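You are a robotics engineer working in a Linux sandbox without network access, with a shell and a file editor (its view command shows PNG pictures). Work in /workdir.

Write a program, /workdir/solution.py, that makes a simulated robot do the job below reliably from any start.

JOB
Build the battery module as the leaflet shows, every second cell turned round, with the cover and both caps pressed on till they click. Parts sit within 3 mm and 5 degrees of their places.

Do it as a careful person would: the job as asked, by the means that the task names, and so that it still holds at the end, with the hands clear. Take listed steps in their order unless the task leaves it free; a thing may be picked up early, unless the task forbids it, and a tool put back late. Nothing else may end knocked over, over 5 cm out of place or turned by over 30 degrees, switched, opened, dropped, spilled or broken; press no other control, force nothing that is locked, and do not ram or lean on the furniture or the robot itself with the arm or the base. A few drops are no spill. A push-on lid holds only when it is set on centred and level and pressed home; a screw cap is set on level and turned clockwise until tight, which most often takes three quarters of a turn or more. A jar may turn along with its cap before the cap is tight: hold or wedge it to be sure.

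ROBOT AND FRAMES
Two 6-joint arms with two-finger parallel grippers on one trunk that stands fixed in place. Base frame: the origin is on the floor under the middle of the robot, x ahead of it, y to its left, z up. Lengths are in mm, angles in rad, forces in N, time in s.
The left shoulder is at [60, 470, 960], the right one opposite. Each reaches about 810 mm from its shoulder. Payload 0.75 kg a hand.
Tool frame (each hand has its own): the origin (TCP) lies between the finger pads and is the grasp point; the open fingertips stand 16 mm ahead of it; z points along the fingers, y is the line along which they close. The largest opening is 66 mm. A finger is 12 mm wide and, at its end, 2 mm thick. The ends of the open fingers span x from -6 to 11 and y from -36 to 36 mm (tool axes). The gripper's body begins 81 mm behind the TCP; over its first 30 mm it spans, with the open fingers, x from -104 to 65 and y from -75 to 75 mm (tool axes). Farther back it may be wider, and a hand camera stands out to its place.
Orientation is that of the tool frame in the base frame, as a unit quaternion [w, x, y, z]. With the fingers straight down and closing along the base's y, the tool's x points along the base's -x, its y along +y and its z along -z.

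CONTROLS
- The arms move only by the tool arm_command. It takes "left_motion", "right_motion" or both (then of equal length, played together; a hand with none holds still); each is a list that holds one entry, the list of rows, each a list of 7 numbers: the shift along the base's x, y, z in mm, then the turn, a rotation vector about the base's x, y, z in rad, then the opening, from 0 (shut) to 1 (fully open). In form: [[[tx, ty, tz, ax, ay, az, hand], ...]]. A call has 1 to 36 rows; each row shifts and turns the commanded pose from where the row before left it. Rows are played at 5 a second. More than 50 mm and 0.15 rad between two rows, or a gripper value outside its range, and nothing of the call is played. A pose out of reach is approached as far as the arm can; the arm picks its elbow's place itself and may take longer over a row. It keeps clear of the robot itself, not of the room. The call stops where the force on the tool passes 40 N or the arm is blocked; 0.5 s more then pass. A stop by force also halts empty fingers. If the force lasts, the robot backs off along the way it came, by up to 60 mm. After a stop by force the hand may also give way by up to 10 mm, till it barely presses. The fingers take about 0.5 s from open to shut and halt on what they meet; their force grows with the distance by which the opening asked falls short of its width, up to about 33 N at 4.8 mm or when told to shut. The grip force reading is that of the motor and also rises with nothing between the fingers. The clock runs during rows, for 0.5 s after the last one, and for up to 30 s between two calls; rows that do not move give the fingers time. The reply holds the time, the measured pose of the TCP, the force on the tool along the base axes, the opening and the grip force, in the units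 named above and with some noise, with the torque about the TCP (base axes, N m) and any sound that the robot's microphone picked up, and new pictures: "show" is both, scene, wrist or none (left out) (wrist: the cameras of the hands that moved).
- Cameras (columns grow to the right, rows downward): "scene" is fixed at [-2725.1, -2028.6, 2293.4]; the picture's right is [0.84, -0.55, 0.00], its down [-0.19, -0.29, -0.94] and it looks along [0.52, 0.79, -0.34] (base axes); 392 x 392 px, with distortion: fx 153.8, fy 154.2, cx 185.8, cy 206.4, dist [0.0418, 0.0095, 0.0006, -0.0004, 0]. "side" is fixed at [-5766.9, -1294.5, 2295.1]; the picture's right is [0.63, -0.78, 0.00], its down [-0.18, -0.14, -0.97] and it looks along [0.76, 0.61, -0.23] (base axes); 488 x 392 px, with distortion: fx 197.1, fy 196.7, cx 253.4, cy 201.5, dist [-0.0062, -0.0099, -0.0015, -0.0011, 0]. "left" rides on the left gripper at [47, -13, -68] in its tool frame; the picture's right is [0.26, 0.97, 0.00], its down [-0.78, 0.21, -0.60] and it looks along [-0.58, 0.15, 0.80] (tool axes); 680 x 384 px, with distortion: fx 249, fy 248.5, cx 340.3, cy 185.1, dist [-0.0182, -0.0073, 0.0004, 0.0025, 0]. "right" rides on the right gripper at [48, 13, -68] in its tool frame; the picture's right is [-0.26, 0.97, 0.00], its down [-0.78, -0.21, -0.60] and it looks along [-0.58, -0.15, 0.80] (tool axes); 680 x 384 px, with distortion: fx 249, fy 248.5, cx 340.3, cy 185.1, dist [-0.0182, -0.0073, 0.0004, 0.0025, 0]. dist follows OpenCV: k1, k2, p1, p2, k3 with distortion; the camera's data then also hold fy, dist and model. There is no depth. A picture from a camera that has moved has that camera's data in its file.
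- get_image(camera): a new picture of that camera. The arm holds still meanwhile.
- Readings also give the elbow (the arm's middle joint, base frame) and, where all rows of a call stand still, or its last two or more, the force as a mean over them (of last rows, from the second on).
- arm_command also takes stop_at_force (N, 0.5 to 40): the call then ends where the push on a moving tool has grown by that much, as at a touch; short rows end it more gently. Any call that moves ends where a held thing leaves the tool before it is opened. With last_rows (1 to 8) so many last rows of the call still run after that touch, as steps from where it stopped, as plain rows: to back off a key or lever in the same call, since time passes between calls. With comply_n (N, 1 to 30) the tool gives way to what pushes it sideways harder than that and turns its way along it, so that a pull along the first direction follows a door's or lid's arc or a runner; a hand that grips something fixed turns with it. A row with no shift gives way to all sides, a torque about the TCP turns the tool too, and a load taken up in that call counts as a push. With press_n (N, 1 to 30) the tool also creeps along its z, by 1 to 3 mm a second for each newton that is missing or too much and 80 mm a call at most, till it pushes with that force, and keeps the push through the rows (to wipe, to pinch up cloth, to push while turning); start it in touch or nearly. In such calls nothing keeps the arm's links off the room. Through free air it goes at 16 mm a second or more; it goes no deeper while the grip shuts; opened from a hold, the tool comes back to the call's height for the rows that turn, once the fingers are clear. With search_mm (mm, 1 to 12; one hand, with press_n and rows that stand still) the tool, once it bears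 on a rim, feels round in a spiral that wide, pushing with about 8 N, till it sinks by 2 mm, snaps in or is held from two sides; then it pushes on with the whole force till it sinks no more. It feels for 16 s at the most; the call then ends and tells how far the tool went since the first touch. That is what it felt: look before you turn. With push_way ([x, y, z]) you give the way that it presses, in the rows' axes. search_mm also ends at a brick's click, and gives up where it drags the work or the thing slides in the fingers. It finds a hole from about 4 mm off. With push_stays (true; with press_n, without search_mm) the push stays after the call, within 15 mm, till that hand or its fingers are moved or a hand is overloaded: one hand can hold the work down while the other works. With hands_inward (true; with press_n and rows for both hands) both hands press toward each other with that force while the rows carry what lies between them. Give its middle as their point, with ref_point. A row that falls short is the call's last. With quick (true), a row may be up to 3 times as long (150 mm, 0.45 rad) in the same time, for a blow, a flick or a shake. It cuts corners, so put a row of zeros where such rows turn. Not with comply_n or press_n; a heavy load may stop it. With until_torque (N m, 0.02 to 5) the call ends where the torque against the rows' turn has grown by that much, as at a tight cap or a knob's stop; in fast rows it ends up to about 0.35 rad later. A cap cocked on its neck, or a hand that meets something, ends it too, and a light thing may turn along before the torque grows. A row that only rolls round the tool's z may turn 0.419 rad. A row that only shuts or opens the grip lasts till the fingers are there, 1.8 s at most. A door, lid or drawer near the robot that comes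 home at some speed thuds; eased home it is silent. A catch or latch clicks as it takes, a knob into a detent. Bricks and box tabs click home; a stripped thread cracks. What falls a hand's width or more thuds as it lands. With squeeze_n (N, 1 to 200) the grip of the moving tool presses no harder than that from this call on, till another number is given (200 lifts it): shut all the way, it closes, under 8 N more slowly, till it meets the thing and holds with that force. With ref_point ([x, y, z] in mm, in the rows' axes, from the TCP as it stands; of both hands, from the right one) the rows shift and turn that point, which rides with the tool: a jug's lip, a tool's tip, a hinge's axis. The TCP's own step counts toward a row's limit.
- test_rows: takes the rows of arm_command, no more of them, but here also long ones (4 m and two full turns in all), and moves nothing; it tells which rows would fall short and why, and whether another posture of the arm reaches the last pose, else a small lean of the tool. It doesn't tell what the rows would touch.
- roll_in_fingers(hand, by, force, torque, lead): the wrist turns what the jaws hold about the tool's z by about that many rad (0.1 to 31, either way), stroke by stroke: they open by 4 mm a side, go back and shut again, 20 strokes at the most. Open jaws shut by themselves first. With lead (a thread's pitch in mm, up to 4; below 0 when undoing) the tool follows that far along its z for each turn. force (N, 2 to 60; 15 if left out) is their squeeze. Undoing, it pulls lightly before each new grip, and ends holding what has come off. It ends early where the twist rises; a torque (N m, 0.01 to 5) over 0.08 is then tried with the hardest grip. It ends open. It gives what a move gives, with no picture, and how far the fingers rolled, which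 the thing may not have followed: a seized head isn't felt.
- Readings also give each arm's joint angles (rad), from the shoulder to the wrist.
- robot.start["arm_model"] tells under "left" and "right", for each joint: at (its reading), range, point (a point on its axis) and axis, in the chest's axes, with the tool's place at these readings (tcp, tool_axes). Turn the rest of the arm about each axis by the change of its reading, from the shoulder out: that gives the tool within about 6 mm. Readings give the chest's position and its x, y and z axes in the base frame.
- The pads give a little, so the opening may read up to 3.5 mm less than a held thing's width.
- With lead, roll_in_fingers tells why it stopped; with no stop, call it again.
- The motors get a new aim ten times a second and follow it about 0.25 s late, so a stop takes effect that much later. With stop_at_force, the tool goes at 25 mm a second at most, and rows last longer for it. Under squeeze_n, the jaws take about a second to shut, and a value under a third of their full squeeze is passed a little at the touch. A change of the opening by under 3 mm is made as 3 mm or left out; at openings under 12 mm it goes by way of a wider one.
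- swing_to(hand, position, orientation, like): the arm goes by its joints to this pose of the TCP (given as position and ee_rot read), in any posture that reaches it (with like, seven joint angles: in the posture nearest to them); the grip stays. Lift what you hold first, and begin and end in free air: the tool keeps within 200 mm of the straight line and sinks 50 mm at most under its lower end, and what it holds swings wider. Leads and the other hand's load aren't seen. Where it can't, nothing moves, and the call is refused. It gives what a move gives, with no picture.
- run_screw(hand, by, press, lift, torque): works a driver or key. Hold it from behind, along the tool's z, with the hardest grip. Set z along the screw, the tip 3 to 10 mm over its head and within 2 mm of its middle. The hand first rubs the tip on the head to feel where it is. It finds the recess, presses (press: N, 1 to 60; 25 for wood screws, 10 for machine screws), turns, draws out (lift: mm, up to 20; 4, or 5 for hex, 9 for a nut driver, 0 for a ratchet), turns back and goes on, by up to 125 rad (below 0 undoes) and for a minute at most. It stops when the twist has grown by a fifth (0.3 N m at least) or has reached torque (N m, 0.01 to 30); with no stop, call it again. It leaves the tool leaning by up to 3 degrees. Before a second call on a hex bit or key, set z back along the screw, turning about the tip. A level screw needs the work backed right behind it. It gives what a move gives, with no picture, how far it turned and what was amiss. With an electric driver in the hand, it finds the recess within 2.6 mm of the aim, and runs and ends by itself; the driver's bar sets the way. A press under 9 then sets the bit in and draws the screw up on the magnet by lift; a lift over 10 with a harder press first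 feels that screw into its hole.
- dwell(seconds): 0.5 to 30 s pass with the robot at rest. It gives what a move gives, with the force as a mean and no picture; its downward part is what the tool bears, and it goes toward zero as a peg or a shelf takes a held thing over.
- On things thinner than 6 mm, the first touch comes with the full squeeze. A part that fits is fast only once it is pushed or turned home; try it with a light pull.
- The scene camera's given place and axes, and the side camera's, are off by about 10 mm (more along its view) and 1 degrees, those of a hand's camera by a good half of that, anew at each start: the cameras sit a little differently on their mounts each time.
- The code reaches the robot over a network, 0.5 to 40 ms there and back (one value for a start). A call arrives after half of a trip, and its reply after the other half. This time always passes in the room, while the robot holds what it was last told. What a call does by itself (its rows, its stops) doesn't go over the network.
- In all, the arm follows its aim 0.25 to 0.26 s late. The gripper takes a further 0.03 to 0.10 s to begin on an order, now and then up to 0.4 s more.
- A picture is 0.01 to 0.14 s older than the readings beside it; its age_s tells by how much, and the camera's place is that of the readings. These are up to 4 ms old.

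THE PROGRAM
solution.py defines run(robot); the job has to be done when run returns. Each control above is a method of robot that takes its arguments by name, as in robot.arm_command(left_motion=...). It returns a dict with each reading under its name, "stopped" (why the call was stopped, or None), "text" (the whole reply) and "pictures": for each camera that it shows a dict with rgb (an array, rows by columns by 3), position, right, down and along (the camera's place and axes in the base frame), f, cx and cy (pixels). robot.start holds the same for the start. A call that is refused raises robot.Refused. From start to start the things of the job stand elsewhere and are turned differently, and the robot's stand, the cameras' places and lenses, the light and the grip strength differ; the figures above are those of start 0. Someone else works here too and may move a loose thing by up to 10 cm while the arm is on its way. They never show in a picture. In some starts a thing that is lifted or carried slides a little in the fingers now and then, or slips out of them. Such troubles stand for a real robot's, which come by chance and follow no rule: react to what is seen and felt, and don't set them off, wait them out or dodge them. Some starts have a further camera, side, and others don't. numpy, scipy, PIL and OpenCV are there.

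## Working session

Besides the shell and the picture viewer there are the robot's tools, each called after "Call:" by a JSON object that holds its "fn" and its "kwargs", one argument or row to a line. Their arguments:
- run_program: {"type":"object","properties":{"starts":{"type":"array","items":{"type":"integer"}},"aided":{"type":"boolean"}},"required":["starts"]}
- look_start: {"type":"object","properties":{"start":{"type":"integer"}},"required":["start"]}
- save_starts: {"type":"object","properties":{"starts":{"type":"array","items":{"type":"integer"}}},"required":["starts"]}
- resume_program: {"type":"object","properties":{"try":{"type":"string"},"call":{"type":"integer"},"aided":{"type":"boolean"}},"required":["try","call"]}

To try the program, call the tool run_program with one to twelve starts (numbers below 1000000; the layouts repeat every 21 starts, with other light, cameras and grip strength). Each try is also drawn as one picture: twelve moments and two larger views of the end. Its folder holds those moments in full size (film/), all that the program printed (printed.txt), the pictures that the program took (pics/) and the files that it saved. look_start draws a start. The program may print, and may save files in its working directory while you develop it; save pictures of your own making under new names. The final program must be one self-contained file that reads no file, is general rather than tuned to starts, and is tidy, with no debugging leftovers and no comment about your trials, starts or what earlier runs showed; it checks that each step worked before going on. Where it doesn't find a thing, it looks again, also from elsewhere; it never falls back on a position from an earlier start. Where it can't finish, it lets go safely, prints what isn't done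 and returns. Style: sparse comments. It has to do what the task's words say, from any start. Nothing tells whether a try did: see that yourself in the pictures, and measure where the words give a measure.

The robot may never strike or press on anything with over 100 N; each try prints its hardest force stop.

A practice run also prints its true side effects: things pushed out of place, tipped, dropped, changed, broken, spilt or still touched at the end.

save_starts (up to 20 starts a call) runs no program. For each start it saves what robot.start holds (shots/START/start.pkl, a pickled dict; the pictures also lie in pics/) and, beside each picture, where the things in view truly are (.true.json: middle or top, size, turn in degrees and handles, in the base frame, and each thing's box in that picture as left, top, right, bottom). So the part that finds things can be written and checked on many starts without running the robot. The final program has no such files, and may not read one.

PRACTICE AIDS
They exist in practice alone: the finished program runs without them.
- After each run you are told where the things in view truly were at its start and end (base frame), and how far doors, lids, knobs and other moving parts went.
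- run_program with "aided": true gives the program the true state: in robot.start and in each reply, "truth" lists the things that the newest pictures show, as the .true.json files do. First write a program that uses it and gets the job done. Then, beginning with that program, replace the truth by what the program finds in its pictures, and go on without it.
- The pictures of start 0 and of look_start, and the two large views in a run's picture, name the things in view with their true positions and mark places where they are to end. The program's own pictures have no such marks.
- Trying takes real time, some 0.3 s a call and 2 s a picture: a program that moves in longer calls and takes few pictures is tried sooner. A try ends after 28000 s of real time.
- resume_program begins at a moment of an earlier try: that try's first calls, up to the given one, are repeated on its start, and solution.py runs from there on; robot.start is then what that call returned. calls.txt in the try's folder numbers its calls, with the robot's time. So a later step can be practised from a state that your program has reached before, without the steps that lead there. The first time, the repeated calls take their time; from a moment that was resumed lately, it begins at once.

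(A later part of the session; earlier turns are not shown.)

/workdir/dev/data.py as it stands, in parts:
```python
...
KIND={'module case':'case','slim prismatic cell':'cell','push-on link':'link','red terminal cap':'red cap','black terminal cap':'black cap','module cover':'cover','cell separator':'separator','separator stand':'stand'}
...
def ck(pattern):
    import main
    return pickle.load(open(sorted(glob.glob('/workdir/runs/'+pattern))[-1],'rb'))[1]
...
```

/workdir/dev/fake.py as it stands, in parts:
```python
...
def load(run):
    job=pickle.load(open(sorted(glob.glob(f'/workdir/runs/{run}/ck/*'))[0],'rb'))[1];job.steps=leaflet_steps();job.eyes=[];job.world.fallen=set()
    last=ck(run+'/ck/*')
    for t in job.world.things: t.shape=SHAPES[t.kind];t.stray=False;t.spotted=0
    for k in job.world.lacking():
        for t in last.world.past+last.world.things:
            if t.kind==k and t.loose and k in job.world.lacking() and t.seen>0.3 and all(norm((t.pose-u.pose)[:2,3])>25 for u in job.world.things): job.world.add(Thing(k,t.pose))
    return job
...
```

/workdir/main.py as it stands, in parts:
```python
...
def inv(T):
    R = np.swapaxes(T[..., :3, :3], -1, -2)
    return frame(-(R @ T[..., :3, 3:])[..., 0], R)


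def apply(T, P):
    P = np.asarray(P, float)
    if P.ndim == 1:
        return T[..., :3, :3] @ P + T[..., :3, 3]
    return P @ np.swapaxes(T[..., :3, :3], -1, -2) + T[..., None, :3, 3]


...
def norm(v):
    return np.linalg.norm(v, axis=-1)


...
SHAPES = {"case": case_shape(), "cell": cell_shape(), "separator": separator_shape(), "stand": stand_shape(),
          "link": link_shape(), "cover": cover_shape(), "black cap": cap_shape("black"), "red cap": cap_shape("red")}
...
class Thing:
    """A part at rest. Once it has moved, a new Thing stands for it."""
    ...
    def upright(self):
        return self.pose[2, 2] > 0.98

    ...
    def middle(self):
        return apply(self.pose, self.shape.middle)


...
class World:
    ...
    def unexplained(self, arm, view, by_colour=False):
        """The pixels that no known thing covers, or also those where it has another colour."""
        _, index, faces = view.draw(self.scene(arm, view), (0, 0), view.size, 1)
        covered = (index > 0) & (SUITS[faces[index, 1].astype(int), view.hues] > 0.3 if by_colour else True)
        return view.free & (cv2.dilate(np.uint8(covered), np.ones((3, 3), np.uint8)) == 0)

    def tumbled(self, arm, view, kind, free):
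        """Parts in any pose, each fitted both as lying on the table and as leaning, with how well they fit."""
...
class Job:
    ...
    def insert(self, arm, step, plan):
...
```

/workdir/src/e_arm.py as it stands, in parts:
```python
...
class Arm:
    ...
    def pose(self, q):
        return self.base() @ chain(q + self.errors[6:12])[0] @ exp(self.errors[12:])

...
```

View /tmp/m.png

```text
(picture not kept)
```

```bash
cd /workdir; cat src/g_plan.py
```

```text
# ---------------------------------------------------------------- planning

Grasp = namedtuple("Grasp", "pose width cost firm")
# A family of grasps of a part in some rest: the fingertips reach down to a height, with the pads over x
# or the tips so far ahead of the middle.
Grip = namedtuple("Grip", "headings width height cost x ahead tilt rest", defaults=[0, 0, None, 75, UPRIGHT])
Tweak = namedtuple("Tweak", "lift skew spare rise", defaults=[30])
Plan = namedtuple("Plan", "cost arm thing grasp tweak goal lift final")
# Jaws that close askew turn a part into line, which brings far parts within reach.
PICKS = [Tweak(0, 0, 8)] + [Tweak(0, s * skew, spare) for skew in (0.15, 0.3, 0.45, 0.6) for s in (1, -1) for spare in (26, 9)]
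ROBOT_BODY = (frame(), np.array([[(-300, 200), (-700, 700), (500, 832)]], float))
PAD, GAZE = np.array([3.5, 0, 10]), np.array([-0.5, 0, 0.86])
WEIGHT = {"cell": 5.3}
# The ways to lay a part down for a new grasp, other than upright only.
LAYS = {"separator": [Rest(0, 90), Rest(0, -90)], "link": [UPRIGHT, Rest(0, 90), Rest(0, -90)],
        "red cap": [UPRIGHT, Rest(1, 90), Rest(1, -90)], "black cap": [UPRIGHT, Rest(1, 90), Rest(1, -90)]}
SHAKY = 7.0  # a grasp that costs this much only serves to bring a part nearer


def finger_points():
    points = []
    for z in (16, 13, 10, 6, 2, -3, -8, -14, -20, -27, -34, -42, -52, -62):
        back, front, outer = -0.8 + 0.366 * (z - 16), 8.9 - 0.2 * (z - 16), min(2.3 - 0.43 * (z - 16), 28)
        for x in np.linspace(back, front if z > -45 else 30, 3 if z > -10 else 5):
            points += [(x, 0.1 * (16 - z), z), (x, outer, z)]
        points += [(x, outer / 2, z) for x in (back, front) if z < 4]
    return np.array(points)


FINGER_POINTS = finger_points()
BODY_BALLS = np.array([(x, y, -80, 22) for x in (-12, 12) for y in (-55, -28, 0, 28, 55)]
                      + [(0, 0, z, 42) for z in (-115, -150, -185, -215)] + [(47, y, -74, 21) for y in (-13, 13)]
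                      + [(x, y, -104, 26) for x in (-50, -82) for y in (-8, 8)], float)

FOREARM_BALLS = np.array([(0, 0, -z, 36) for z in (40, 85, 130, 175)], float)


def hand_balls(width, held=None):
    """Balls (x, y, z, radius) that cover the hand and what it holds, in the tool frame."""
    points = [(FINGER_POINTS + (0, width / 2, 0)) * (1, s, 1) for s in (1, -1)]
    if held:
        points.append(apply(held.pose, part_balls(held.kind)[:, :3]))
    points = np.vstack(points)
    return np.vstack([np.c_[points, np.zeros(len(points))], BODY_BALLS])


@lru_cache(None)
def part_balls(kind):
    return np.vstack([list(itertools.product(*(np.linspace(a, b, int((b - a) / 22) + 2) for a, b in extent), [0]))
                      for extent in SHAPES[kind].boxes])


def solids(world, without=()):
    return [(t.pose, t.shape.boxes) for t in world.things if t not in without] + world.boards + [ROBOT_BODY]


def clearance(poses, balls, obstacles, table=True):
    """The least gap, 30 at most, that the balls have at each of these poses."""
    P = np.float32(apply(poses, balls[:, :3]))
    radii = np.broadcast_to(np.float32(balls[:, 3]), P.shape[:2])
    gaps = np.minimum(P[..., 2] - TABLE - radii, 30) if table else np.full(P.shape[:2], 30.0)
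    for pose, boxes in obstacles:
        Q = apply(np.float32(inv(pose)), P)
        low, high = boxes[..., 0].min(0), boxes[..., 1].max(0)
        near = (np.abs(Q - (low + high) / 2) - (high - low) / 2).max(-1) < radii + 30
        d = np.abs(Q[near][:, None] - boxes.mean(2)) - np.ptp(boxes, axis=2) / 2
        d = norm(np.maximum(d, 0)) + np.minimum(d.max(-1), 0)
        gaps[near] = np.minimum(gaps[near], d.min(1, initial=99) - radii[near])
    return gaps.min(1)


def room(arm, q, balls, obstacles, table=True):
    return np.minimum(clearance(arm.pose(q), balls, obstacles, table), clearance(arm.forearm(q), FOREARM_BALLS, obstacles))


@lru_cache(None)
def grasps(kind):
    """Tool poses in the part's frame, with the width gripped and a cost."""
    across, along = (0, np.pi), (np.pi / 2, -np.pi / 2)
    round_about = np.arange(12) * np.pi / 6
    cap = [Grip(round_about, 24, 10), Grip(round_about, 24, 4, 2, tilt=90, rest=UPSIDE_DOWN)]
    grips = {"cell": [Grip(across, 28, 83), Grip([0], 28, 83, 1.2, -12), Grip([np.pi], 28, 83, 1.2, 12)]
             + [Grip(round_about, 6.4, 100, SHAKY, x, tilt=100) for x in (POST, -POST)],
             "separator": [Grip(across, 3, 72), Grip(across, 3, 81, 0.7), Grip(along, 24, 80, 3, ahead=4, tilt=135),
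                           Grip(along, 24, 80, 5, ahead=-0.7, tilt=135)],
             "link": [Grip(across, 18.2, 5), Grip(along, 16.2, 8, 0.2), Grip(along, 16.2, 6, 2, ahead=4),
                      Grip(along, 52, 7, 3, ahead=4, tilt=90, rest=UPSIDE_DOWN)],
             "cover": [Grip(along, 14, 37), Grip(across, 56, 37, 0.5)], "red cap": cap, "black cap": cap}[kind]
    found, tips = [], FINGER_POINTS[:6] * (1, 0, 1)
    for grip in grips:
        base = frame() if grip.rest == UPRIGHT else inv(shifted(rest_pose(kind, grip.rest), -TABLE * UP))
        for heading, tilt, flip in itertools.product(grip.headings, np.radians(range(0, grip.tilt + 1, 5)), (0, np.pi)):
            R, forward = tool_down(heading, tilt) @ turn(2, flip), turn(2, heading)[:, 0]
            p = (grip.x, 0, 0) - R @ PAD
            p[2] = grip.height - (tips @ R[2]).min()
            if grip.ahead is not None:
                p += forward * (grip.ahead - ((tips @ R.T + p) @ forward).max())
            cost = grip.cost + (tilt / 0.8) ** 2 + 1.5 * (grip.width == 3 and flip > 0)
            if not SHAPES[kind].turns:  # the camera must see a cap from the side
                cost += 8 * max(abs((base[2, :3] @ R) @ GAZE) - 0.7, 0)
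            found.append((base @ frame(p, R), grip.width, cost, grip.cost < SHAKY))
    return Grasp(*map(np.array, zip(*found)))


def unspun(kind, tools):
    """Tool poses in a part's frame; round a round part they are turned so that the jaws close along its y."""
    return tools if SHAPES[kind].turns else frame(R=turn(2, np.arctan2(tools[:, 0, 1], tools[:, 1, 1]))) @ tools


def strain(q, margin=0.02):
    """A cost for postures near the joints' limits; endless beyond them."""
    _, shoulder, elbow, roll, pitch, spin = np.moveaxis(q, -1, 0)
    soft = np.maximum([12 * (shoulder - 1.12), 4 * (1.1 - elbow), 8 * (0.8 - elbow), 3 * (0.55 - pitch),
                       4 * (pitch - 1.85), np.abs(spin) - 2.6], 0).sum(0)
    return np.where(slack(q) > margin, soft + 0.1 * roll ** 2, np.inf)


def crowding(gap, least):
    return np.where(gap > least, 0.15 * np.maximum(6 - gap, 0), np.inf)


def grasp_costs(arm, kind, G, pose, obstacles, tweaks, least, wanted=True):
    """The cost of each wanted grasp of a part at this pose, and the tweak that gives it."""
    costs, chosen = np.full(len(G.cost), np.inf), np.zeros(len(G.cost), int)
    for k, tweak in enumerate(tweaks):
        raised = shifted(pose, tweak.lift * UP)
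        turned = raised @ planar(0, 0, 0, tweak.skew)
        overlap = max(-clearance(turned[None], part_balls(kind), obstacles, False)[0], 0) if tweak.skew else 0
        if overlap > 22:
            continue
        T = turned @ G.pose
        q = arm.joints(T)
        reach = strain(np.array([q, arm.joints(shifted(T, (tweak.rise - tweak.lift) * UP))]), 0.02 * np.sign(least)).max(0)
        reach += 0.02 * tweak.lift + 5 * abs(tweak.skew) + 0.3 * overlap + 0.6 * arm.overload(q, WEIGHT.get(kind, 0))
        for width in np.unique(G.width[G.width < 40] if tweak.skew else G.width):
            todo = np.flatnonzero(wanted & (reach < costs) & (G.width == width))
            if len(todo):
                balls = hand_balls(min(width + 2 * tweak.spare, OPEN))
                own = clearance(T[todo], balls, [(raised, SHAPES[kind].boxes)], False) + 3 * (not tweak.skew)
                cost = reach[todo] + crowding(np.minimum(room(arm, q[todo], balls, obstacles), own), least)
                better = cost < costs[todo]
                costs[todo[better]], chosen[todo[better]] = cost[better], k
    return costs, chosen


def staging_places(world, kind, rest, obstacles):
    """Poses on the bare mat, well clear of its edges and of other things."""
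    free = cv2.distanceTransform(np.uint8(world.table & (world.mat >= 1)), cv2.DIST_L2, 5) * MAP_STEP
    T = at_rest(SHAPES[kind], rest_pose(kind, rest))
    radius = norm(apply(T, SHAPES[kind].vertices)[:, :2]).max() + 25 * (rest != UPRIGHT)
    spots = world.grid[::5, ::5][free[::5, ::5] > radius + 12]
    gaps = clearance(frame(np.c_[spots, np.full(len(spots), TABLE + 5)]), np.array([(0, 0, 0, radius)]), obstacles, False)
    return np.array([planar(x, y, 0, k * np.pi / 8) @ T for x, y in spots[gaps > 14] for k in range(16)]).reshape(-1, 4, 4)


class Planner:
    """Ways to bring a part to a step's place, straight or by way of the table."""

    def __init__(self, world, step):
        self.world, self.step, self.kind = world, step, step.kind
        self.placing = {arm: self.finals(arm, grasps(self.kind), 0.8) for arm in world.arms}

    def finals(self, arm, G, least):
        """For each grasp, the cost of the best goal, that goal, and the lift at which to let go."""
        goals, tweaks = self.step.goals(self.world), [Tweak(lift, 0, 2.5, self.step.gates[0].height + 10) for lift in self.step.lifts]
        obstacles = solids(self.world, [self.step.thing])
        tried = [grasp_costs(arm, self.kind, G, goal, obstacles, tweaks, least, G.firm) for goal, _ in goals]
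        costs = np.array([own + extra for (own, _), (_, extra) in zip(tried, goals)])
        return costs.min(0), [(goals[k][0], tweaks[tried[k][1][i]].lift) for i, k in enumerate(costs.argmin(0))]

    def picks(self, things, shunned):
        """Plans that begin with a pick, best first."""
        G, found, picking = grasps(self.kind), [], {}
        for arm, thing in itertools.product(self.world.arms, things):
            pliant = thing.upright() and thing.on_mat() and self.kind != "separator"
            tweaks = PICKS if pliant else PICKS[:1] + [Tweak(0, 0, 3)]
            cost, chosen = grasp_costs(arm, self.kind, G, thing.pose, solids(self.world, [thing]), tweaks, 2)
            tweak = [tweaks[k] for k in chosen]
            picking[arm, thing] = cost + G.cost + shunned(arm, thing), tweak
            total, ends = picking[arm, thing][0] + self.placing[arm][0], self.placing[arm][1]
            found += [Plan(total[i], arm, thing, i, tweak[i], *ends[i], True)
                      for i in np.argsort(total)[:6] if np.isfinite(total[i])]
        if min([plan.cost for plan in found], default=np.inf) > 4:
            for (arm, thing), (cost, tweak) in picking.items():
                found += [Plan(total, arm, thing, i, tweak[i], place, 0, False)
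                          for total, i, place in self.detours(arm, G, cost, thing.pose, solids(self.world, [thing]))]
        best = {(plan.arm, plan.thing, plan.grasp): plan for plan in sorted(found, key=lambda plan: -plan.cost)}
        return sorted(best.values(), key=lambda plan: plan.cost)

    def places(self, arm):
        """Plans for the part that the arm holds, best first."""
        G = Grasp(inv(arm.held.pose)[None], np.array([arm.held.width]), np.zeros(1), np.ones(1, bool))
        (cost,), (end,) = self.finals(arm, G, -0.7)
        if np.isfinite(cost):
            yield Plan(cost, arm, None, 0, None, *end, True)
        found = self.detours(arm, G, G.cost, arm.tool(), solids(self.world))
        for total, _, place in sorted(found, key=lambda f: f[0]):
            yield Plan(total, arm, None, 0, None, place, 0, False)

    def detours(self, arm, first, costs, start, obstacles):
        """Places on the table that one of the first grasps reaches and from which the goal can be reached."""
        first, found = first._replace(pose=unspun(self.kind, first.pose)), []
        for rest in LAYS.get(self.kind, [UPRIGHT]):
            if min([cost for cost, _, _ in found], default=np.inf) > costs.min() + 12:
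                found += self.stagings(arm, first, costs, start, obstacles, rest)
        return found

    def stagings(self, arm, first, costs, start, obstacles, rest):
        G, found, places = grasps(self.kind), [], staging_places(self.world, self.kind, rest, obstacles)
        lying = rest != UPRIGHT

        def leg(arm, G, own):
            down = (rest_pose(self.kind, rest) @ G.pose)[:, 2]
            own = own + np.where((down[:, 2] < -0.2) & (np.abs(down[:, 1]) < 0.1), lying * 3 * (1 + down[:, 2]), np.inf)
            distinct = np.unique(np.c_[own, G.pose.reshape(-1, 16)].round(3), axis=0, return_index=True)[1]
            best = distinct[np.isfinite(own[distinct])][:30]
            q = arm.joints(places[:, None] @ G.pose[best])
            return (strain(q) + 0.6 * arm.overload(q, WEIGHT.get(self.kind, 0)) + own[best]).min(1, initial=np.inf)

        rough = leg(arm, first, costs)
        if np.isinf(rough).all():
            return []
        places, rough = places[np.isfinite(rough)], rough[np.isfinite(rough)]
        onward = np.min([leg(a, G, G.cost + self.placing[a][0]) for a in self.world.arms], 0)
        again = leg(arm, G, G.cost) + 15
        rough += np.minimum(onward, again) + 0.002 * norm(places[:, :2, 3] - start[:2, 3])
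        for _ in range(12):
            if rough.min() == np.inf:
                break
            k = rough.argmin()
            rough[norm(places[:, :2, 3] - places[k, :2, 3]) < 30] += 0.7
            rough[k] = np.inf
            down = costs + grasp_costs(arm, self.kind, first, places[k], obstacles, [Tweak(7 * lying, 0, 4)], 3,
                                       costs < costs.min() + 3 + 6 * lying)[0]
            then = min((G.cost + self.placing[a][0] + grasp_costs(a, self.kind, G, places[k], obstacles, PICKS[:1], 4 - 2 * lying,
                                                                  np.isfinite(self.placing[a][0]))[0]).min() for a in self.world.arms)
            if np.isfinite(down.min() + min(then, again[k])):
                found.append((down.min() + min(then, again[k]) + 3 + 3 * lying, down.argmin(), places[k]))
        return found


def tipped(pose, shares):
    """A fallen cell's poses as it is tipped upright about the lowest edge of its foot."""
    foot, axis = apply(pose, corners(-45, 45, -14, 14, 0, 0)), np.cross(pose[:3, 2], UP)
    edge = frame(foot[foot[:, 2] < foot[:, 2].min() + 3].mean(0))
    R = Rotation.from_rotvec(np.outer(shares, axis / norm(axis)) * np.arccos(pose[2, 2])).as_matrix()
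    return edge @ frame(R=R) @ inv(edge) @ pose


def raisings(world, thing, shunned):
    """Plans that tip a fallen cell upright, or drag it to where that can be done, with its poses on the way; best first."""
    G, obstacles, weight = grasps(thing.kind), solids(world, [thing]), WEIGHT[thing.kind] / 2
    arc, middle, found = tipped(thing.pose, np.linspace(0, 1, 13)), thing.middle() * (1, 1, 0), []
    for arm in world.arms:
        costs = grasp_costs(arm, thing.kind, G, thing.pose, obstacles, [Tweak(0, 0, 6, 10)], 2)[0] + shunned(arm, thing)
        costs += ~G.firm + 3 * np.abs((thing.pose @ G.pose)[:, 2, 1])
        use, inward = np.argsort(costs)[:40], (arm.base()[:3, 3] - middle) * (1, 1, 0)
        for pull, side, yaw in itertools.product((0, 50, 100, 150, -50), (0, 55, -55, 110, -110), np.arange(-3, 4) * 0.4):
            d = (pull * inward + side * np.cross(UP, inward)) / norm(inward)
            if arc[-1, 2, 3] > TABLE + 7 and norm(d) < 1:
                continue
            drag = np.array([planar(*middle + s * d, s * yaw) @ frame(-middle) for s in np.linspace(0, 1, 9)])
            path = np.concatenate([arc[:1], drag @ arc[1], drag[-1] @ arc])
            q = arm.joints(path[:, None] @ G.pose[use])
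            total = costs[use] + (strain(q) + 3 * arm.overload(q, weight)).max(0) + 0.025 * norm(d) + 3 * abs(yaw)
            total[np.abs(np.diff(q, axis=0)).max((0, 2)) > 0.5] = np.inf
            found += [(total[k], arm, use[k], path, norm(d) + abs(yaw) > 0) for k in np.argsort(total)[:3] if np.isfinite(total[k])]
    for cost, arm, i, path, dragged in sorted(found, key=lambda f: f[0])[:600]:
        if (room(arm, arm.joints(path @ G.pose[i]), hand_balls(G.width[i] + 12), obstacles).min() > 2
                and clearance(path, part_balls(thing.kind), obstacles, False).min() > min(clearance(path[:1], part_balls(thing.kind), obstacles, False)[0] - 2, 5)
                and world.on_table(path[:, :2, 3]).all()):
            yield Plan(cost, arm, thing, i, Tweak(0, 0, 6), path[:11] if dragged else arc, 0, False)


def pokes(world, point, without, favourite=None, sides=(0, 0.2, -0.2)):
    """Arms and tool poses that put the shut fingertips on a point, with the hand in line with the arm; best first."""
    found, obstacles = [], solids(world, without)
    for arm in world.arms:
        d = point - arm.base()[:3, 3]
        for side, tilt, flip in itertools.product(sides, np.radians(range(10, 65, 5)), (0, 1)):
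            R = tool_down(np.arctan2(d[1], d[0]) + side, tilt) @ turn(2, flip * np.pi)
            tip = FINGER[1, 1 - flip] * (1, 0, 1)
            T = frame(point - R @ tip, R)
            q = arm.joints(np.array([T, shifted(T, 25 * UP)]))
            cost = strain(q).max() + (tilt / 0.8) ** 2 + 4 * abs(side) + 0.5 * flip + 0.5 * (arm is not favourite)
            if np.isfinite(cost):
                found.append((cost + crowding(room(arm, q[:1], hand_balls(0), obstacles)[0], 1.5), arm, T, tip))
    return [f[1:] for f in sorted(found, key=lambda f: f[0]) if np.isfinite(f[0])]


def drags(world, thing):
    """Arms, tool poses and shifts with which a fingertip on a low part slides it to a freer, nearer spot; best first."""
    obstacles, balls, R, size = solids(world, [thing]), part_balls(thing.kind), thing.pose[:3, :3], thing.shape.high - thing.shape.low
    top = thing.middle() + UP * (size / 2 / (np.abs(R[2]) + 1e-6)).min()
    shifts = np.array([length * turn(2, k * np.pi / 8)[:, 0] for length in (50, 90, 130, 170) for k in range(16)])
    costs = (np.min([np.abs(norm((top + shifts - p)[:, :2]) - 430) for p in SHOULDER.values()], 0) / 60 + norm(shifts) / 150
             - clearance(frame(top + shifts), np.array([(0, 0, 0, size.max() / 2 + 40)]), obstacles, False) / 15)
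    least = min(clearance(thing.pose[None], balls, obstacles, False)[0], 4) - 2
    for d in shifts[np.argsort(costs)] if top[2] < TABLE + 40 else []:
        path = shifted(thing.pose, np.linspace(0, 1, 12)[:, None] * d)
        if clearance(path, balls, obstacles, False).min() > least and world.on_table(apply(path, thing.shape.middle)[:, :2]).all():
            point = top + R @ (d @ R * (size > 60)) * 25 / norm(d)
            for arm, T, _ in pokes(world, point, [thing], sides=(0, 0.5, -0.5, 1, -1, 1.5, -1.5))[:12]:
                leg = straight(arm, T, shifted(T, d))
                if np.isfinite(strain(leg)).all() and room(arm, leg, hand_balls(0), obstacles, False).min() > 2:
                    yield arm, T, d
                    break


def within_reach(arm, T):
    """The pose, drawn in toward the shoulder where it is too far."""
    d = apply(T, (0, 0, -HAND)) - arm.base()[:3, 3]
    level = norm(d[..., :2])
    excess = np.maximum(level - np.sqrt(np.maximum(598 ** 2 - d[..., 2] ** 2, 1)), 0)
    return shifted(T, -d * (1, 1, 0) * (excess / level)[..., None])


def postures(arm, poses):
    """The nearest that the arm gets to these poses."""
    q = arm.joints(within_reach(arm, poses))
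    q[:, 4] = np.clip(q[:, 4], LOW[4], HIGH[4])
    return q


def straight(arm, A, B, weight=0.0, step=6.0):
    """Postures along a line. Where the shoulder is too weak to rise, the elbow makes up the height."""
    d, offsets = log(inv(A) @ B), arm.errors[6:12]
    count = int(max(norm(d[:3]) / step, norm(d[3:]) / 0.04)) + 1
    path = postures(arm, np.array([A @ exp(d * s) for s in np.linspace(0, 1, count + 1)]))
    for before, q in zip(path, path[1:]):
        if q[1] < before[1] and arm.overload(before, weight):
            q[:] = with_shoulder(q + offsets, before[1] + offsets[1]) - offsets
    return path


def crossings(arm, a, b, direct):
    """Ways from one posture to another: level ones first, with the hand turning either way, then straight in the joints."""
    A, B, shoulder = arm.pose(a), arm.pose(b), arm.base()[:3, 3]
    s = np.linspace(0, 1, 41)
    ends = np.array([apply(T, (0, 0, -HAND)) - shoulder for T in (A, B)])
    r, azimuth, z = (np.interp(s, (0, 1), v) for v in (norm(ends[:, :2]), np.arctan2(ends[:, 1], ends[:, 0]), ends[:, 2]))
    wrists = [np.linspace(*ends, 41)] * direct + [np.c_[radius * np.cos(azimuth), radius * np.sin(azimuth), z]
                                                  for radius in (r, r - 70 * np.sin(np.pi * s))]
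    D = B[:3, :3] @ A[:3, :3].T
    yaw = np.arctan2(D[1, 0] - D[0, 1], D[0, 0] + D[1, 1])
    for swing, wrist in itertools.product((yaw, yaw - np.copysign(2 * np.pi, yaw)), wrists):
        lean = rotvec(turn(2, -swing) @ D)
        R = turn(2, swing * s) @ Rotation.from_rotvec(lean * s[:, None]).as_matrix() @ A[:3, :3]
        yield postures(arm, frame(shoulder + wrist + HAND * R[:, :, 2], R))
    yield np.linspace(a, b, 41)


def route(world, arm, start, goal, held, width, without=()):
    """Legs of joint angles that lead clear of everything: up, across and down. None if there are none."""
    A, B, weight = arm.pose(start), arm.pose(goal), held.weight if held else 0.0
    balls, obstacles = hand_balls(width, held), solids(world, without)
    ends = room(arm, np.array([start, goal]), balls, obstacles)
    drop = max(T[2, 3] - (apply(T, balls[:, :3])[:, 2] - balls[:, 3]).min() for T in (A, B))
    fallback = None

    def sound(path):
        change = np.diff(path, axis=0)
        return (slack(path).min() > min(slack(start), slack(goal), 0) - 0.03 and np.abs(change).max() < 0.45
                and np.minimum(change[:, 1], 0) @ (arm.overload(path[1:], weight) > RESERVE) > -0.004)

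    low, high = [0, 50, 90], [135, 160, 190, 230, 280]
    for height in TABLE + drop + np.array(low + high if norm((A - B)[:2, 3]) < 120 else high + low[::-1]):
        up = straight(arm, A, shifted(A, max(height - A[2, 3], 0) * UP), weight, 12)
        down = straight(arm, shifted(B, max(height - B[2, 3], 0) * UP), B, 0, 12)
        if any(not sound(leg) or room(arm, leg, balls, obstacles).min() < min(end, 6) - 2
               for leg, end in zip((up, down), ends)):
            continue
        for across in filter(sound, crossings(arm, up[-1], down[0], bool(held))):
            T = arm.pose(across)
            travelled = np.minimum(norm(T[:, :3, 3] - T[0, :3, 3]), norm(T[:, :3, 3] - T[-1, :3, 3]))
            if (room(arm, across, balls, obstacles) > np.minimum(8 + 0.3 * travelled, 24)).all():
                if not held or (T[:, 2, :3] @ A[2, :3]).min() > min(B[2, :3] @ A[2, :3], 0.94) - 0.01:
                    return up, across, down
                if not weight:
                    fallback = fallback or (up, across, down)
    return fallback


def retreat(world, arm, start, held, without=(), enough=np.inf):
    """Legs that draw a heavy part in along the table till the shoulder can lift it, after a step aside if need be."""
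    A, balls, obstacles = arm.pose(start), hand_balls(held.width, held), solids(world, without)
    height = apply(A @ held.pose, part_balls(held.kind)[:, :3])[:, 2].min() - TABLE
    least = min(room(arm, start[None], balls, obstacles, False)[0], 8) - 2

    def clear(path):
        moved = norm((arm.pose(path) - A)[:, :2, 3])
        gaps = room(arm, path, balls, obstacles, False) - np.minimum(least + 0.2 * moved, 6)
        return (gaps > 0) & (slack(path) > -0.03) & (path[:, 2] > min(0.65, start[2] - 0.02))

    best = min(arm.overload(start, held.weight + 0.4) - 0.3, enough if held.firm else np.inf), None
    for lift, angle, side in [(0, 0, 0), *itertools.product((15, 30, 60), (0.05, 0.1, 0.16, 0.23, 0.3, 0.4, 0.55) * held.firm, (1, -1))]:
        up = straight(arm, A, shifted(A, max(lift - height, 0) * UP), held.weight)
        aside = np.linspace(up[-1], up[-1] + side * angle * np.eye(6)[0], 30)
        B = arm.pose(up[0] + aside[-1] - up[-1])
        C = shifted(B, (0.5 - height) * UP)
        legs, inward = (up, aside, np.vstack([up[::-1] + aside[-1] - up[-1], straight(arm, B, C)])), np.r_[(arm.base() - C)[:2, 3], 0]
        for bearing in (0, 0.35, -0.35, 0.7, -0.7, 0.95, -0.95) * bool(clear(np.vstack(legs)).all()):
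            pull = straight(arm, C, shifted(C, turn(2, bearing) @ inward * 260 / norm(inward)))
            left = arm.overload(pull, held.weight + 0.4)
            count = np.r_[clear(pull) & world.on_table(arm.pose(pull)[:, :2, 3]), False].argmin()
            needed = max(np.r_[left == 0, True].argmax() + 1, 2 if held.firm else 9)
            if count >= needed:
                return *legs, pull[:needed]
            if count > 2 and left[count - 1] < best[0]:
                best = left[count - 1], (*legs, pull[:count])
    return best[1]


def viewpoints(world, arm, point, distances, without=()):
    """Postures, with their costs, from which the camera sees the point between the open fingers."""
    R = np.array([tool_down(heading, tilt) @ turn(2, flip) for heading in np.arange(16) * np.pi / 8
                  for tilt in np.radians([0, 15, 30, 45]) for flip in (0, np.pi)])
    T = np.concatenate([frame(point - R @ apply(arm.mount, (0, -0.08 * d, d)), R) for d in distances])
    q, rays = arm.joints(T), apply(T, arm.mount[:3, 3]) - point
    cost = strain(q) + 3 * (1 - rays[:, 2] / norm(rays)) + norm(rays) / 150 + 0.4 * np.abs(q - arm.q).max(1)
    keep = np.flatnonzero(np.isfinite(cost) & (rays[:, 2] > 0.5 * norm(rays)))
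    keep = keep[room(arm, q[keep], hand_balls(OPEN), solids(world)) > 18]
    sight = point + np.linspace(0.12, 0.8, 16)[:, None, None] * rays[keep]
    gaps = clearance(frame(sight.reshape(-1, 3)), np.zeros((1, 4)), solids(world, without), False)
    cost[keep] += 0.2 * np.maximum(10 - gaps.reshape(16, -1).min(0), 0)
    return [(cost[i], q[i], point + rays[i]) for i in keep]
```

```bash
cd /workdir/dev; cat > /tmp/t5.py <<'E'
import sys;sys.path.insert(0,'/workdir/dev')
from data import *
job=ck('045_start2106/ck/035*');W=job.world
for t in W.things:
    t.shape=SHAPES[t.kind]
    if t.loose: print(t.kind,t.middle().round(),t.pose[:3,2].round(2),'seen %.1f spotted %.0f'%(t.seen,t.spotted))
r=pickle.load(open('/workdir/runs/045_start2106/ov/0346_see.pkl','rb'))
print([(o['name'][:12],o['centre'].round(),o.get('tilt')) for o in r['truth'] if o['centre'][2]<800 and 'case' not in o['name']])
E
python3 /tmp/t5.py
```

```text
cover [ 657. -333.  765.] [-0.  0.  1.] seen 20.1 spotted 0
stand [ 489. -309.  755.] [-0.  0.  1.] seen 4.0 spotted 0
red cap [538. 390. 751.] [-0. -0.  1.] seen 7.5 spotted 0
black cap [569. 311. 751.] [-0. -0.  1.] seen 6.0 spotted 0
link [ 623. -136.  748.] [-0. -0.  1.] seen 11.8 spotted 0
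link [ 409. -198.  748.] [ 0. -0.  1.] seen 8.6 spotted 0
separator [ 491. -273.  741.] [-0.1   0.99 -0.  ] seen 0.1 spotted 243
link [ 254. -179.  748.] [-0.  0.  1.] seen 4.5 spotted 0Traceback (most recent call last):
  File "/tmp/t5.py", line 8, in <module>
    print([(o['name'][:12],o['centre'].round(),o.get('tilt')) for o in r['truth'] if o['centre'][2]<800 and 'case' not in o['name']])
                           ^^^^^^^^^^^^^^^^^
AttributeError: 'list' object has no attribute 'round'. Did you mean: 'count'?
```

```bash
cd /workdir/dev; cat > mkseps.py <<'E'
from zoom import *
out=[]
for f in sorted(glob.glob('/workdir/runs/038_*/ov/*_see.pkl')+glob.glob('/workdir/runs/04[15]_*/ov/*_see.pkl')):
    d=pickle.load(open(f,'rb'))
    for o in d['truth'] or []:
        c=np.array(o['centre'],float)
        if KIND.get(o['name'])=='separator' and (o.get('tilt') or 0)>8 and c[2]<800:
            P=apply(inv(d['pose']),c)
            if P[2]>60 and norm(P)<430 and abs(P[0]/P[2])<0.6 and abs(P[1]/P[2])<0.55: out.append((f,c,o.get('tilt'),norm(P)))
pickle.dump(out,open('/tmp/seps.pkl','wb'))
import collections
g=collections.OrderedDict()
for f,c,t,dist in out: g.setdefault((f.split('/')[-3],tuple(c//8),t//5),[]).append((f,c,t,dist))
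print(len(out),len(g));print([(k[0][-4:],len(v),int(v[0][1][2]),v[0][2]) for k,v in g.items()])
pickle.dump([x for v in g.values() for x in v[:4]],open('/tmp/seps.pkl','wb'))
print(o)
E
python3 mkseps.py; grep -n "separator\|stand" ../src/b_shapes.py | cut -c1-220; cat > t_seps.py <<'E'
from zoom import *
import main,time
res=[];t0=time.time()
for f,c,tilt,dist in pickle.load(open('/tmp/seps.pkl','rb')):
    spec=f.split('/')[-3]+':'+f.split('/')[-1][:8];v,items,d=load(spec);sh=SHAPES['separator']
    truth=[np.array(o['centre']) for o in d['truth'] if KIND.get(o['name'])=='separator']
    W=World.__new__(World);W.things=[Thing(k,v.pose@T) for k,T in items if k]
    W.things=[t for t in W.things if t.kind!='separator' or t.upright() and min(norm(t.middle()-p) for p in truth)<14 and norm(t.middle()-c)>15]
    class A: held=None
    found=sorted([(q,t) for q,t in W.tumbled(A,v,'separator',W.unexplained(A,v,True)) if q>0.74],key=lambda a:-a[0])
    r='none'
    if found:
        q,t=found[0];P=v.pose@t.start;e=norm(apply(P,sh.middle)-c);a=np.degrees(np.arccos(P[2,2]))
        r=('ok' if e<14 and abs(a-tilt)<9 else 'WRONG')+' %.2f %.0fmm %.0f'%(q,e,a)
    res.append(r.split()[0])
    if r[:2]!='ok' or os.environ.get('V'): print(spec[:-4],'z %.0f tilt %d d %.0f'%(c[2],tilt,dist),r)
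import collections;print(collections.Counter(res),time.time()-t0)
E
python3 t_seps.py
```

```text
119 17
[('t101', 4, 741, 90), ('t130', 2, 771, 90), ('t133', 5, 757, 90), ('t133', 37, 745, 91), ('2106', 25, 743, 92), ('2108', 3, 745, 94), ('2108', 2, 741, 90), ('2109', 4, 782, 35), ('2109', 5, 780, 40), ('2109', 1, 779, 41), ('2109', 3, 757, 90), ('2109', 2, 741, 90), ('2111', 3, 786, 9), ('2111', 1, 747, 85), ('2111', 1, 741, 90), ('2113', 13, 771, 90), ('2114', 8, 741, 90)]
{'name': 'leaflet', 'centre': [817.0, -160.0, 873.0], 'size': [420.0, 193.0, 265.0], 'yaw': -95.0, 'tilt': 0, 'foot_top_z': [740.0, 1005.0]}
101:def separator_shape():
107:def stand_shape():
141:SHAPES = {"case": case_shape(), "cell": cell_shape(), "separator": separator_shape(), "stand": stand_shape(),
144:SHAPES["rack"] = joined(SHAPES["stand"], [(SHAPES["separator"], T) for T in RACK])
041_start130:0203 z 771 tilt 90 d 230 none
041_start133:0225 z 757 tilt 90 d 185 none
041_start133:0235 z 757 tilt 90 d 183 none
045_start2109:0212 z 782 tilt 35 d 186 none
045_start2109:0219 z 782 tilt 35 d 224 WRONG 0.81 25mm 39
045_start2109:0253 z 782 tilt 35 d 169 none
045_start2109:0267 z 780 tilt 40 d 192 none
045_start2109:0274 z 780 tilt 40 d 288 WRONG 0.85 24mm 40
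045_start2111:0227 z 786 tilt 9 d 202 none
045_start2111:0232 z 786 tilt 9 d 166 none
045_start2113:0289 z 771 tilt 90 d 196 none
045_start2113:0291 z 771 tilt 90 d 199 WRONG 1.10 41mm 90
045_start2113:0293 z 771 tilt 90 d 164 none
045_start2113:0295 z 771 tilt 90 d 212 none
Counter({'ok': 36, 'none': 11, 'WRONG': 3}) 91.7846109867096
```

```bash
cd /workdir; wc -l src/*; cat dev/ed.py
```

```text
   163 src/a_geometry.py
   150 src/b_shapes.py
   309 src/c_vision.py
   123 src/d_search.py
   237 src/e_arm.py
   302 src/f_world.py
   426 src/g_plan.py
    61 src/h_steps.py
   631 src/i_job.py
  2402 total
def sub(f,a,b,n=1):
    f='/workdir/src/'+f if '/' not in f else f
    s=open(f).read();assert s.count(a)>=1,(f,a);open(f,'w').write(s.replace(a,b,n))
def between(f,a,b,new):
    f='/workdir/src/'+f if '/' not in f else f
    s=open(f).read();i=s.index(a);j=s.index(b,i+1) if b else len(s);open(f,'w').write(s[:i]+new+s[j:])
```

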